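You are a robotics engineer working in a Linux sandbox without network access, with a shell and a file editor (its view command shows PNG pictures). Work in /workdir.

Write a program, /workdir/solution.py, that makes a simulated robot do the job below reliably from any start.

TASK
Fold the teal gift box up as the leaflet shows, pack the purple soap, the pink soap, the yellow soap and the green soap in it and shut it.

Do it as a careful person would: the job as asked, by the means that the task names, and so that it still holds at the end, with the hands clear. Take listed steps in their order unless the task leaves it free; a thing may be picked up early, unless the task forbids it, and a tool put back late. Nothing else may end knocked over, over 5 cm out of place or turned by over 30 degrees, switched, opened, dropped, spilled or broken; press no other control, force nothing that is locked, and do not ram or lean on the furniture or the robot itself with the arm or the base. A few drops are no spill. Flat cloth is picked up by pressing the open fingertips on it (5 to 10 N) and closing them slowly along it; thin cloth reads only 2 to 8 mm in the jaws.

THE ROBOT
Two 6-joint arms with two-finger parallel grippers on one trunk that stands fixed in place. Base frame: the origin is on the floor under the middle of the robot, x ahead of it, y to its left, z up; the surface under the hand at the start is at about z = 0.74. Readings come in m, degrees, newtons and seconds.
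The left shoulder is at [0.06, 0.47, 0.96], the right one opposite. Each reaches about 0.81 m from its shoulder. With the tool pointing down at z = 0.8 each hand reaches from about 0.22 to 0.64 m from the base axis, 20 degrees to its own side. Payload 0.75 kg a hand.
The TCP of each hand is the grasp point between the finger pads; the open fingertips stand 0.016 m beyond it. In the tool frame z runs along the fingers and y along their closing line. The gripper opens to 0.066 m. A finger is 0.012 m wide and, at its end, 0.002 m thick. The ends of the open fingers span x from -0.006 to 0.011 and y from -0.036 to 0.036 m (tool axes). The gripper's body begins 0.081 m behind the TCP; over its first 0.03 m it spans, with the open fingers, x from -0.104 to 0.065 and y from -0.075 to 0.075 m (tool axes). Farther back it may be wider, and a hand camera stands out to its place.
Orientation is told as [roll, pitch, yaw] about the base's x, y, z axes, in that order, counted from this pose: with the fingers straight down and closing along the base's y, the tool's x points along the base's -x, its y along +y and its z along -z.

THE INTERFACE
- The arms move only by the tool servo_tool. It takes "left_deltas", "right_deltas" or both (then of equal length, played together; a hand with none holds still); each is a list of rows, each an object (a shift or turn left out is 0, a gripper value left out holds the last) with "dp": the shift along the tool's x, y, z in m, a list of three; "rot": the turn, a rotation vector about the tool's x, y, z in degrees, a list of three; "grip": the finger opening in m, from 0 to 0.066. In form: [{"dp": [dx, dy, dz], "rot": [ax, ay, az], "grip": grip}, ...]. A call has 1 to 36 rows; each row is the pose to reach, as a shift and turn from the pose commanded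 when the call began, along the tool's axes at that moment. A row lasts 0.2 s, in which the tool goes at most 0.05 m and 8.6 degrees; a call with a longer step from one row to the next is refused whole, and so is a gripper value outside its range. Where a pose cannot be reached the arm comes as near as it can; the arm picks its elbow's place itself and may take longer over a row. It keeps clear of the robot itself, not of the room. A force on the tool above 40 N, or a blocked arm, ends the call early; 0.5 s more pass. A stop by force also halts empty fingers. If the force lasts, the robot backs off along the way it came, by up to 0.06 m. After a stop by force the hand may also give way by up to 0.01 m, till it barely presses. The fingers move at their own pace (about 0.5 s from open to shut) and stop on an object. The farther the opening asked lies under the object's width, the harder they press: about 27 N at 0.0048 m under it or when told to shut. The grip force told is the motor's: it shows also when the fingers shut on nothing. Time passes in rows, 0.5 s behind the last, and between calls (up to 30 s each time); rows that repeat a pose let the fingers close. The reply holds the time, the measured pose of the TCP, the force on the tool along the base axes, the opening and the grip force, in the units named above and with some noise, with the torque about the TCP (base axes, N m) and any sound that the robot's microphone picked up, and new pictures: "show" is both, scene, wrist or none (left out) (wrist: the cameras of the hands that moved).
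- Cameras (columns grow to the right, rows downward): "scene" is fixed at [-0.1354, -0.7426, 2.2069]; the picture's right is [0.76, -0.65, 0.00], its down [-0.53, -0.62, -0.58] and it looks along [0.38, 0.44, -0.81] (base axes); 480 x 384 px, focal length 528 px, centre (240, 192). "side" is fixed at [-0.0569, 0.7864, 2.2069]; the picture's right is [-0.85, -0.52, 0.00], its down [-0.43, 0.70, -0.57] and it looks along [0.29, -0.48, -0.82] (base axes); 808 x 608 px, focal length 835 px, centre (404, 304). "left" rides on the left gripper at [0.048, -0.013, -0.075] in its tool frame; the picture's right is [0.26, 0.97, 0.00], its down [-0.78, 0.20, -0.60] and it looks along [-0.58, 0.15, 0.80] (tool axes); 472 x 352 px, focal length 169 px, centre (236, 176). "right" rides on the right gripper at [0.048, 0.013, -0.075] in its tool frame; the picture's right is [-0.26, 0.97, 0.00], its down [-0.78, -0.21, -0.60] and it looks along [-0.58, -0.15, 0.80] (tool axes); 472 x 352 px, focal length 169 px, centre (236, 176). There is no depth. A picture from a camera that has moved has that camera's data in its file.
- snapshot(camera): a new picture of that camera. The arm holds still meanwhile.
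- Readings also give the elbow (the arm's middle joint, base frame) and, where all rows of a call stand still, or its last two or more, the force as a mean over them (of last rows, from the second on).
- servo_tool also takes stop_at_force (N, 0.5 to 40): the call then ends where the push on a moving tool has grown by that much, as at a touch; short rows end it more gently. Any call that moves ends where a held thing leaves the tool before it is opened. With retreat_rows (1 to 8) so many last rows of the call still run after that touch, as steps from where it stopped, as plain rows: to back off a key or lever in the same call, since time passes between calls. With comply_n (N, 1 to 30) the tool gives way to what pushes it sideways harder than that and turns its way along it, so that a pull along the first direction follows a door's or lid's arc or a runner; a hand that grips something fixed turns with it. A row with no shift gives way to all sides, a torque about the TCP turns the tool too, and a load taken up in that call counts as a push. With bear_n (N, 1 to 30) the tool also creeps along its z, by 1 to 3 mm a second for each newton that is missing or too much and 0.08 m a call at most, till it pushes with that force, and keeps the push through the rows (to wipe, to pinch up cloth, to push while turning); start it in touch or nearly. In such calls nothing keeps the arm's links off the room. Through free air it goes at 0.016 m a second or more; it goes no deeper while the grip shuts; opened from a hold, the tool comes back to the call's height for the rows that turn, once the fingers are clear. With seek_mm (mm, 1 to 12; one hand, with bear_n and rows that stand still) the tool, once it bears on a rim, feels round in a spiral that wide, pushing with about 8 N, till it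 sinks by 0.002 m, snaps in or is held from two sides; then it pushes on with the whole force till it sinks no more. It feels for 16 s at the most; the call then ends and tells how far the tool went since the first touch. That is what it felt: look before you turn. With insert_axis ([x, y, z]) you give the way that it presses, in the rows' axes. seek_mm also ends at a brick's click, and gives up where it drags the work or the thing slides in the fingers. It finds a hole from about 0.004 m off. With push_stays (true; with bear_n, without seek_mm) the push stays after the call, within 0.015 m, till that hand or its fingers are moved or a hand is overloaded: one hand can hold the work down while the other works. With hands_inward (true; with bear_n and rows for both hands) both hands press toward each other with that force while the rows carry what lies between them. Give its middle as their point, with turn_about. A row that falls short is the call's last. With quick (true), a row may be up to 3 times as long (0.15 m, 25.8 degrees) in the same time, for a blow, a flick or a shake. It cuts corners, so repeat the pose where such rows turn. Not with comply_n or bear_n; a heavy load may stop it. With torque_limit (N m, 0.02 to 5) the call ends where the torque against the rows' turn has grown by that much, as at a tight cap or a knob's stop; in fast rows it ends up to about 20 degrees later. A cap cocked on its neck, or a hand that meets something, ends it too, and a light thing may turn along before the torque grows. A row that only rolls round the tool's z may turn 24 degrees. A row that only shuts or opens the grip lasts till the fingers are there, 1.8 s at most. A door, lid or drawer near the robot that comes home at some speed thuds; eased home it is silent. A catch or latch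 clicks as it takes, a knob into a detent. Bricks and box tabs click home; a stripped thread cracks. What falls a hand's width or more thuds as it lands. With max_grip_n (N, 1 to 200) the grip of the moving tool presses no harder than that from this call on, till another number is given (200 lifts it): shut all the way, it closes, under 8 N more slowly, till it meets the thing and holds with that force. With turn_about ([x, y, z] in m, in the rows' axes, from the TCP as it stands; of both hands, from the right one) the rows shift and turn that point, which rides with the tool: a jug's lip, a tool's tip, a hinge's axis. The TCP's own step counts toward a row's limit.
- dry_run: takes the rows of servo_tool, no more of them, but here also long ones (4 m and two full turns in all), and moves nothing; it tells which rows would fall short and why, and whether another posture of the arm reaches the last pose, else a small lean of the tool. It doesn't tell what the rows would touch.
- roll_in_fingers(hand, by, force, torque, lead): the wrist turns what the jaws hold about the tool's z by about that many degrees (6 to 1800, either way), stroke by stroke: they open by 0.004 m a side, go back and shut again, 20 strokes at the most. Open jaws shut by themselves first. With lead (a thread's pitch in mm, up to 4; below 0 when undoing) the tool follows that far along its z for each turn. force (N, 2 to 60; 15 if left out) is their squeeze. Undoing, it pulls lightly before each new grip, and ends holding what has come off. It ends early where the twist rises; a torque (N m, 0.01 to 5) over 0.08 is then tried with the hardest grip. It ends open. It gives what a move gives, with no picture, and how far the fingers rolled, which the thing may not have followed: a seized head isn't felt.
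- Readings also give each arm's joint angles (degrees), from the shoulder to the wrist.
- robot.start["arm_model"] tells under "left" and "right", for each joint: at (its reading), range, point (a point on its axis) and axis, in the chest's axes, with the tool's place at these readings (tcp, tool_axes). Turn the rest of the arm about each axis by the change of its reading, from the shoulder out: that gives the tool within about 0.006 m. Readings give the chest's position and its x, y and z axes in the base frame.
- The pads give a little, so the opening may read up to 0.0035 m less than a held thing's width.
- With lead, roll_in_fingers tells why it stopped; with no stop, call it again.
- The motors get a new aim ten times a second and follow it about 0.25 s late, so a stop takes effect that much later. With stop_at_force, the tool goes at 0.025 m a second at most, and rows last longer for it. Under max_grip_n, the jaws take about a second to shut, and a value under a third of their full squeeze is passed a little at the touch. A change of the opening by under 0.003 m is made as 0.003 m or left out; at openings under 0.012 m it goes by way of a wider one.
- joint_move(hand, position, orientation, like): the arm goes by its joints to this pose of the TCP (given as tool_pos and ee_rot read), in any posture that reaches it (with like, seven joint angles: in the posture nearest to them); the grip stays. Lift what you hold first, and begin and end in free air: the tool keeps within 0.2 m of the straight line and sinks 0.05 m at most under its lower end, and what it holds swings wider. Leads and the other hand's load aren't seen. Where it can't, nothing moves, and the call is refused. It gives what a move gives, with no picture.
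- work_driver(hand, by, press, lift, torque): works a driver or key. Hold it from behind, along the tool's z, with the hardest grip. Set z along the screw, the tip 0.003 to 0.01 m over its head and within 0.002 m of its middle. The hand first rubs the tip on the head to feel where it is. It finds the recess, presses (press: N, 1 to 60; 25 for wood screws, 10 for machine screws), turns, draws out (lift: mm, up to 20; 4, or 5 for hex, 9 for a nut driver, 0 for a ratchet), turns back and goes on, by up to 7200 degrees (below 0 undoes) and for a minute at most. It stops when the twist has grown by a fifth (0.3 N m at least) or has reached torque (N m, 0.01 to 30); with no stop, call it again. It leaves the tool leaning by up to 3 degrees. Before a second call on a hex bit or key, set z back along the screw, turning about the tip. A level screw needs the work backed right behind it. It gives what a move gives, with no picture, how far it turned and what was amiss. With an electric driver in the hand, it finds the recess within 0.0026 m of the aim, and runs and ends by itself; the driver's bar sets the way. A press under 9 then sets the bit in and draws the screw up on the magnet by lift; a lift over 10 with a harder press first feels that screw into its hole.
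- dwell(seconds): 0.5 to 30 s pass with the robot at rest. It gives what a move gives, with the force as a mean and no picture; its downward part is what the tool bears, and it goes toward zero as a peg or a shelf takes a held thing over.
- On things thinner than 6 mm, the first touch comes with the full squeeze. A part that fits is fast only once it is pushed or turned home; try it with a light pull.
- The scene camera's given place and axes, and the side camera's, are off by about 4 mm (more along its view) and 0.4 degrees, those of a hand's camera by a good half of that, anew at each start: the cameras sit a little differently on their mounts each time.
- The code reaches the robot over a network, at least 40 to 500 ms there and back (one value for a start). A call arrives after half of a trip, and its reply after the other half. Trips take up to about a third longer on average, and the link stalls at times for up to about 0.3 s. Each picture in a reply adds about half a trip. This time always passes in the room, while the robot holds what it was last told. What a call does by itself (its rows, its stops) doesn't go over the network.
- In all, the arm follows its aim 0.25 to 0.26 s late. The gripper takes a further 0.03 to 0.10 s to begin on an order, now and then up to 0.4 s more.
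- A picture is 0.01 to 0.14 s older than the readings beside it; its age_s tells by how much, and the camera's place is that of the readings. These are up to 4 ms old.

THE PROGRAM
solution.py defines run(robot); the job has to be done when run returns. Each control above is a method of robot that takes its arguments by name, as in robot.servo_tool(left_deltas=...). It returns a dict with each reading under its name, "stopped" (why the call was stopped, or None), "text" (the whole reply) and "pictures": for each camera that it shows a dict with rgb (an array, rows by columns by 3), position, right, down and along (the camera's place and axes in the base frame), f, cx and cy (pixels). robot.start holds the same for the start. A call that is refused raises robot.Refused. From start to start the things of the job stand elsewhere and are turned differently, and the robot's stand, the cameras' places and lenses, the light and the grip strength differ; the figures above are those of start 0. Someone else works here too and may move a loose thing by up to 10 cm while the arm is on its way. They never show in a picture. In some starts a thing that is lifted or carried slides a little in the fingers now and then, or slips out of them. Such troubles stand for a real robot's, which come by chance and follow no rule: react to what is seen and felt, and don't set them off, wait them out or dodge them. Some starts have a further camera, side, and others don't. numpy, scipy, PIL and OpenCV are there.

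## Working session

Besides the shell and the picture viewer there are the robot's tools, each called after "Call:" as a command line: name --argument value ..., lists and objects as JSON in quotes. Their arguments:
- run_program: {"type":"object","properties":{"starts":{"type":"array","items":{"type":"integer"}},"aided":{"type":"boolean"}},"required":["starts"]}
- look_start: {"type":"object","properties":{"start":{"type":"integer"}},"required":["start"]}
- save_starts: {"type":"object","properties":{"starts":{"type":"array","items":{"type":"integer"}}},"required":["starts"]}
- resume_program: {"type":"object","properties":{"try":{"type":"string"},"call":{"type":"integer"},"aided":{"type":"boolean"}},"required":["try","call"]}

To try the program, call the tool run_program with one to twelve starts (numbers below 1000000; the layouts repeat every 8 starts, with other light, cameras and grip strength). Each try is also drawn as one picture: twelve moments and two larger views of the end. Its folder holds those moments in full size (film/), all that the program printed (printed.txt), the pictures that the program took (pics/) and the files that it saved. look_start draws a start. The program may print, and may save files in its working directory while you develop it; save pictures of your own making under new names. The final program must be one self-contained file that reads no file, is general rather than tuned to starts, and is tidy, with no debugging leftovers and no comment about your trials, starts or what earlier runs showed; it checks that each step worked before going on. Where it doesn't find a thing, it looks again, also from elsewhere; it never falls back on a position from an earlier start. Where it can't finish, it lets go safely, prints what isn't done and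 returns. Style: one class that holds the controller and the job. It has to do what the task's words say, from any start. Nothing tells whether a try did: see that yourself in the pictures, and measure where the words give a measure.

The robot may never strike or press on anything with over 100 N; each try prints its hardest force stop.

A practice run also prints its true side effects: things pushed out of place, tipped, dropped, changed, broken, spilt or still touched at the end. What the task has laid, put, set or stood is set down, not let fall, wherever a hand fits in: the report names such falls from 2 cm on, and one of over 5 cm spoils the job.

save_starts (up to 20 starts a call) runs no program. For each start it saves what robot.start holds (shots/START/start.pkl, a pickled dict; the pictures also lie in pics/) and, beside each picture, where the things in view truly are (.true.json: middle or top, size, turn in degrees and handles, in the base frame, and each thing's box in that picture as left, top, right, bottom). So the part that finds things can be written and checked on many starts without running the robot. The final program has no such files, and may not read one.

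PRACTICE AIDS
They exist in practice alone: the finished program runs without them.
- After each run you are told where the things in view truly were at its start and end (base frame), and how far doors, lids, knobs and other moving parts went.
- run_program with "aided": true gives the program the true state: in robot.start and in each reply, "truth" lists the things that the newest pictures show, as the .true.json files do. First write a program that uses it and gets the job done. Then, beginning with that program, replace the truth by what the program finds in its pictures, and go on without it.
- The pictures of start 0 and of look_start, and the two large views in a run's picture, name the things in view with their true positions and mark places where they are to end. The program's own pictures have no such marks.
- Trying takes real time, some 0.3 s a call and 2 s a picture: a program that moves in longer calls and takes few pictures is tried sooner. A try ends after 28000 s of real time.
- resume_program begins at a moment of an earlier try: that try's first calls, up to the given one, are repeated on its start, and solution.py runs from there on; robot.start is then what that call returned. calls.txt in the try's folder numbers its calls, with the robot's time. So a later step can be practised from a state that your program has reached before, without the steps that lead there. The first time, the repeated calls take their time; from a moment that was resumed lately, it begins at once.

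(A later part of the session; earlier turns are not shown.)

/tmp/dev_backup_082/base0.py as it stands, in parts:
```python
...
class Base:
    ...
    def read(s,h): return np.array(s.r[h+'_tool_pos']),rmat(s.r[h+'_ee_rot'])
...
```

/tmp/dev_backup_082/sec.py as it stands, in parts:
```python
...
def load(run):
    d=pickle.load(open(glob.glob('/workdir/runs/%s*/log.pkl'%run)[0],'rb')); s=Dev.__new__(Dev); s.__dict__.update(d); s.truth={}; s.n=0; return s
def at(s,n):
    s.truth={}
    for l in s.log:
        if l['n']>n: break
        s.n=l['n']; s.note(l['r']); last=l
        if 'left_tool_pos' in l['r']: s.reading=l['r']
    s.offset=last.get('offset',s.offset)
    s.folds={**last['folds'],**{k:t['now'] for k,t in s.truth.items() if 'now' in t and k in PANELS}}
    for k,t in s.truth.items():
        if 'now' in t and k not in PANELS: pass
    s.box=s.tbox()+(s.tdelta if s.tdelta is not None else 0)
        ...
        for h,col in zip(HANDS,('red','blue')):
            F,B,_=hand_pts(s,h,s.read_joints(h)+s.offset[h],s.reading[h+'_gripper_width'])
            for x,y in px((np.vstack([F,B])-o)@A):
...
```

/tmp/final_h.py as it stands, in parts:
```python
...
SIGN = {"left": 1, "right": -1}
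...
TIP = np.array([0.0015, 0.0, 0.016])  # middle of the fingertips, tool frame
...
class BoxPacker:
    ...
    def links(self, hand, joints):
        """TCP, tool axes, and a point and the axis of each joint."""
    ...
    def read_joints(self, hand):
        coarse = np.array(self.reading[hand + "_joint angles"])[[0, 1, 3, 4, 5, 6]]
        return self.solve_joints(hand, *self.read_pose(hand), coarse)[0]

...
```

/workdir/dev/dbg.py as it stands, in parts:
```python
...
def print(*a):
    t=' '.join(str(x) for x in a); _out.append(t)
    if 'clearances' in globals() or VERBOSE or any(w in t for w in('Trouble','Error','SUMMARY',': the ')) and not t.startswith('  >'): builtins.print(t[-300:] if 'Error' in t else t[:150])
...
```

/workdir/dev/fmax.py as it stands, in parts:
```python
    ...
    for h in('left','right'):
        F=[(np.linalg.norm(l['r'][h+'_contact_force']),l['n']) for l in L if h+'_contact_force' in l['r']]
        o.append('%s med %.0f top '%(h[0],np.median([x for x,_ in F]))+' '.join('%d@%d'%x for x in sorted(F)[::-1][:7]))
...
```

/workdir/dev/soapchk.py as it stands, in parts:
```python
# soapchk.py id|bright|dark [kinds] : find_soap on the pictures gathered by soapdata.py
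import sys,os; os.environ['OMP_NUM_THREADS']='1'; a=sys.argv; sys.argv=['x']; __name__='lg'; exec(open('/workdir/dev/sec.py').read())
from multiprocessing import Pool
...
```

```bash
cd /workdir; cat > /tmp/a.py <<'E'
import sys; a=sys.argv; sys.argv=['x']; __name__='lg'; exec(open('/workdir/dev/sec.py').read())
s=load(a[1]); h=a[2]
for l in s.log:
    if any(int(x.split('-')[0])<=l['n']<=int(x.split('-')[-1]) for x in a[3:]):
        r=l['r']
        if h+'_tool_pos' not in r: builtins.print(l['n'],r['text'][:200].replace('\n',' | ')); continue
        at(s,l['n']); q=s.read_joints(h); p,R=s.links(h,q+s.offset[h])[:2]; w=r[h+'_gripper_width']; tip=p+R@(TIP+SIGN[h]*w/2*Y); pa,Ra=s.links(h,l['aim'][h]+s.offset[h])[:2]
        builtins.print(l['n'],'t%.1f'%r['t'],'tip',(tip*1000).round(),'aim',((pa+Ra@(TIP+SIGN[h]*w/2*Y))*1000).round(),'F',r[h+'_contact_force'],'M',r[h+'_moment'],q.round(),str(r['stopped'])[:30])
E
python3 /tmp/a.py 102_start1060 right 66-79 92-99 114-124; echo; python3 /tmp/a.py 102_start1060 left 42-50
```

```text
66 every row is in reach
67 t136.9 tip [ 226. -170.  806.] aim [ 220. -170.  809.] F [0.6, 0.4, 4.2] M [-0.05, 0.09, 0.22] [ 45.  14. 128.  57.  41. -18.] None
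68 taken
69 taken
70 every row is in reach
71 t139.4 tip [ 224. -174.  748.] aim [ 220. -172.  749.] F [-2.9, -3.5, 5.8] M [0.05, 0.27, 0.24] [ 45.  23. 129.  68.  36. -33.] None
72 t142.9 tip [ 224. -174.  747.] aim [ 220. -172.  749.] F [-1.8, -2.6, 4.7] M [0.03, 0.19, 0.2] [ 45.  23. 129.  67.  36. -32.] None
73 t144.9 tip [ 225. -174.  747.] aim [ 220. -172.  749.] F [-2.7, -1.8, 3.8] M [0.08, 0.2, 0.19] [ 45.  23. 129.  68.  36. -32.] None
74 every row is in reach
75 t147.4 tip [ 224. -163.  729.] aim [ 220. -136.  761.] F [1.6, 3.3, 1.7] M [-0.22, -0.11, 0.03] [ 46.  28. 127.  71.  34. -32.] stopped in row 9 (right hand):
76 t148.6 tip [ 224. -166.  730.] aim [ 224. -163.  729.] F [1.8, 4.5, -3.6] M [-0.1, -0.15, -0.13] [ 46.  27. 128.  71.  34. -32.] None
77 every row is in reach
78 t150.0 tip [ 229. -167.  735.] aim [ 224. -166.  730.] F [5.2, 6.9, -8.4] M [-0.14, -0.27, -0.03] [ 44.  27. 128.  73.  35. -33.] None
79 t151.8 tip [ 228. -167.  735.] aim [ 224. -166.  730.] F [5.6, 5.3, -9.1] M [-0.16, -0.22, -0.04] [ 44.  26. 128.  73.  35. -33.] None
92 taken
93 every row is in reach
94 t178.5 tip [ 227. -173.  750.] aim [ 222. -174.  749.] F [1.1, 1.2, 4.3] M [0.09, 0.27, 0.23] [ 44.  23. 129.  67.  36. -33.] None
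95 t182.0 tip [ 227. -173.  750.] aim [ 222. -174.  749.] F [0.5, -0.1, 4.4] M [0.03, 0.22, 0.2] [ 44.  23. 129.  67.  36. -33.] None
96 t184.0 tip [ 227. -173.  749.] aim [ 222. -174.  749.] F [0.4, -0.3, 3.8] M [0.08, 0.19, 0.16] [ 44.  23. 129.  67.  36. -33.] None
97 every row is in reach
98 t186.4 tip [ 225. -172.  731.] aim [ 221. -138.  761.] F [2.9, 0.7, 2.5] M [-0.59, -0.25, -0.1] [ 44.  27. 128.  70.  35. -31.] stopped in row 9 (right hand):
99 t187.7 tip [ 225. -172.  731.] aim [ 225. -172.  731.] F [2.9, 1.0, 0.7] M [-0.29, -0.11, -0.06] [ 44.  27. 128.  70.  35. -31.] None
114 taken
115 every row is in reach
116 t217.2 tip [ 223. -179.  750.] aim [ 223. -176.  749.] F [-1.2, -1.7, 5.3] M [0.07, 0.23, 0.24] [ 44.  23. 130.  67.  37. -33.] None
117 t220.4 tip [ 223. -179.  750.] aim [ 223. -176.  749.] F [-0.3, -0.5, 4.6] M [0.03, 0.26, 0.21] [ 44.  23. 130.  67.  37. -33.] None
118 t222.4 tip [ 223. -179.  750.] aim [ 223. -176.  749.] F [-1.8, 0.0, 3.6] M [0.01, 0.19, 0.2] [ 44.  23. 130.  67.  37. -33.] None
119 every row is in reach
120 t226.8 tip [ 221. -150.  754.] aim [ 222. -140.  761.] F [-1.7, -5.1, -12.4] M [-0.11, -0.18, -0.33] [ 48.  24. 125.  63.  37. -23.] None
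121 t229.4 tip [ 221. -150.  755.] aim [ 222. -140.  761.] F [-0.5, -4.8, -9.7] M [-0.16, -0.13, -0.34] [ 48.  24. 125.  63.  37. -23.] None
122 every row is in reach
123 t231.5 tip [ 227. -181.  744.] aim [ 223. -179.  744.] F [5.9, 7.2, -9.4] M [-0.18, -0.28, -0.13] [ 43.  24. 130.  68.  36. -35.] None
124 every row is in reach

42 taken
43 every row is in reach
44 t91.5 tip [214. 166. 752.] aim [214. 164. 749.] F [-2.1, 1.1, 4.5] M [-0.06, 0.23, -0.22] [ 45.  22. 130.  71.  38. -24.] None
45 t94.8 tip [215. 166. 751.] aim [214. 164. 749.] F [-0.2, 0.3, 1.9] M [-0.05, 0.17, -0.16] [ 45.  22. 130.  71.  38. -25.] None
46 t96.8 tip [215. 166. 751.] aim [214. 164. 749.] F [-1.9, 1.7, 3.0] M [-0.08, 0.14, -0.02] [ 45.  22. 130.  71.  38. -25.] None
47 every row is in reach
48 t101.1 tip [217. 136. 756.] aim [215. 128. 761.] F [-2.4, 9.9, -6.2] M [0.24, -0.21, 0.33] [ 48.  24. 124.  67.  38. -15.] None
49 t103.8 tip [217. 135. 757.] aim [215. 128. 761.] F [-2.4, 7.9, -6.0] M [0.21, -0.25, 0.27] [ 48.  24. 124.  67.  38. -15.] None
50 every row is in reach
```

```bash
cd /workdir; cat dev/geo.py; ls runs/102_start1060/pics | sed -n '30,45p' | tr '\n' ' '
```

```text
# dev only: collision model of the hands
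from scipy.spatial import cKDTree
def _box(x,y,z,d=.008):
    g=[np.linspace(a,b,max(2,int(abs(b-a)/d)+1)) for a,b in (x,y,z)]
    P=np.stack(np.meshgrid(*g,indexing='ij'),-1); m=np.ones(P.shape[:3],bool); m[1:-1,1:-1,1:-1]=False
    return P[m]
def finger_pts(w):
    out=[]
    for z in np.r_[np.arange(.016,-.054,-.003),-.06,-.07,-.08]:
        t=min(.016-z,.07); x0,x1=-.004-t*.29,.007+t*.2; y0,y1=t*.11,.002+t*.36
        for sg in(1,-1): out.append(_box((x0,x1),(sg*(w/2+y0),sg*(w/2+y1)),(z,z),.005))
    return np.vstack(out)
BODY=np.vstack([_box((-.025,.025),(-.075,.075),(-.111,-.081)),_box((-.104,-.06),(-.025,.025),(-.135,-.081)),_box((-.07,0),(-.02,.02),(-.16,-.115)),
   _box((.035,.065),(-.03,.03),(-.10,-.072)),_box((0,.05),(-.02,.02),(-.11,-.085)),_box((-.03,.03),(-.035,.035),(-.22,-.111))])
_FC={}
def hand_pts(s,h,joints,w):
    at,tool,pts,_=s.links(h,joints); k=round(w,3)
    if k not in _FC: _FC[k]=finger_pts(k)
    return at+_FC[k]@tool.T, at+BODY@tool.T, pts
def clearances(s,state):
    H={h:hand_pts(s,h,*state[h]) for h in HANDS}; out={}
    out['hands']=cKDTree(np.vstack(H['left'][:2])).query(np.vstack(H['right'][:2]))[0].min()
    for h in HANDS:
        A=np.vstack(hand_pts(s,h,state[h][0],.066)[:2]); out[h+' stand']=np.hypot(np.maximum(A[:,0]-.16,0),np.maximum(A[:,2]-.83,0)).min()-.019
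        out[h+' table']=H[h][1][:,2].min()-s.box[2]
        out[h+' j6']=abs(state[h][0][4])/1000
    return out
def _panel_pts():
    out={}
    for n,(_,_,_,o) in PANELS.items():
        o=np.array(o); g=np.stack(np.meshgrid(np.arange(o[:,0].min(),o[:,0].max()+.001,.0055),np.arange(o[:,1].min(),o[:,1].max()+.001,.0055)),-1).reshape(-1,2)
        g=np.array([p for p in g if cv2.pointPolygonTest((o*1000).astype(np.float32),tuple(p*1000),True)>-1]+list(o)); out[n]=np.c_[g,np.full(len(g),CARD/2)]
    return out
PP=_panel_pts()
_cl=clearances
def clearances(s,state,free=()):
    out=_cl(s,state); T=panel_poses(s.folds); A,o=s.box_frame()
    names=np.concatenate([[n]*len(p) for n,p in PP.items()]); P=np.vstack([p@T[n][0].T+T[n][1] for n,p in PP.items()])@A.T+o
    tree=cKDTree(P)
    for h in HANDS:
        d,i=tree.query(hand_pts(s,h,*state[h])[1]); out[h+' body/'+names[i[d.argmin()]]]=d.min()
        if h in free:
            d,i=tree.query(hand_pts(s,h,*state[h])[0]); out[h+' finger/'+names[i[d.argmin()]]]=d.min()+.007
    return out
009_right.png 011_left.json 011_left.png 011_right.json 011_right.png 012_left.json 012_left.png 012_right.json 012_right.png 015_left.json 015_left.png 016_right.json 016_right.png 019_right.json 019_right.png 031_left.json 
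```

```bash
cd /workdir; ls; ls dev; wc -l dev/p*.py
```

```text
__pycache__
dev
pics
runs
shots
solution.py
start0
base0.py
calan.py
calfit.py
curve.py
dbg.py
dry.py
e1.py
e10.py
e11.py
e12.py
e13.py
e13a.py
e14.py
e15.py
e16.py
e17.py
e18.py
e19.py
e2.py
e20.py
e21.py
e22.py
e23.py
e24.py
e25.py
e26.py
e3.py
e4.py
e5.py
e6.py
e7.py
e8.py
e8a.py
e9.py
ed.py
expo.py
final.py
final_085.py
final_089.py
final_096.py
final_098.py
fing.py
fingba.py
fmax.py
forces.py
from.py
from.sh
full.py
full1.py
geo.py
greenchk.py
greenchk2.py
kin.py
lagv.py
lg.py
lidlog.py
lidx.py
lock1.py
lock2.py
lock3.py
midt.py
mk.sh
model.py
mont.py
mountv.py
old
old_p2_cal.txt
p0_head.py
p1_arm.py
p2_cal.py
p4_fold.py
packed.py
pairs.py
part.py
press1.py
q.py
reach1.py
reachmap.py
relook.py
roll1.py
sec.py
series.py
soapchk.py
soapdata.py
soapt.py
soapv.py
startchk.py
stiff.py
stiff2.py
stiff3.py
stops.py
survchk.py
sv.py
topv.py
tv.py
v.py
zerr.py
  229 dev/p0_head.py
  366 dev/p1_arm.py
  419 dev/p2_cal.py
  612 dev/p4_fold.py
   12 dev/packed.py
   12 dev/pairs.py
    2 dev/part.py
    9 dev/press1.py
 1661 total
```

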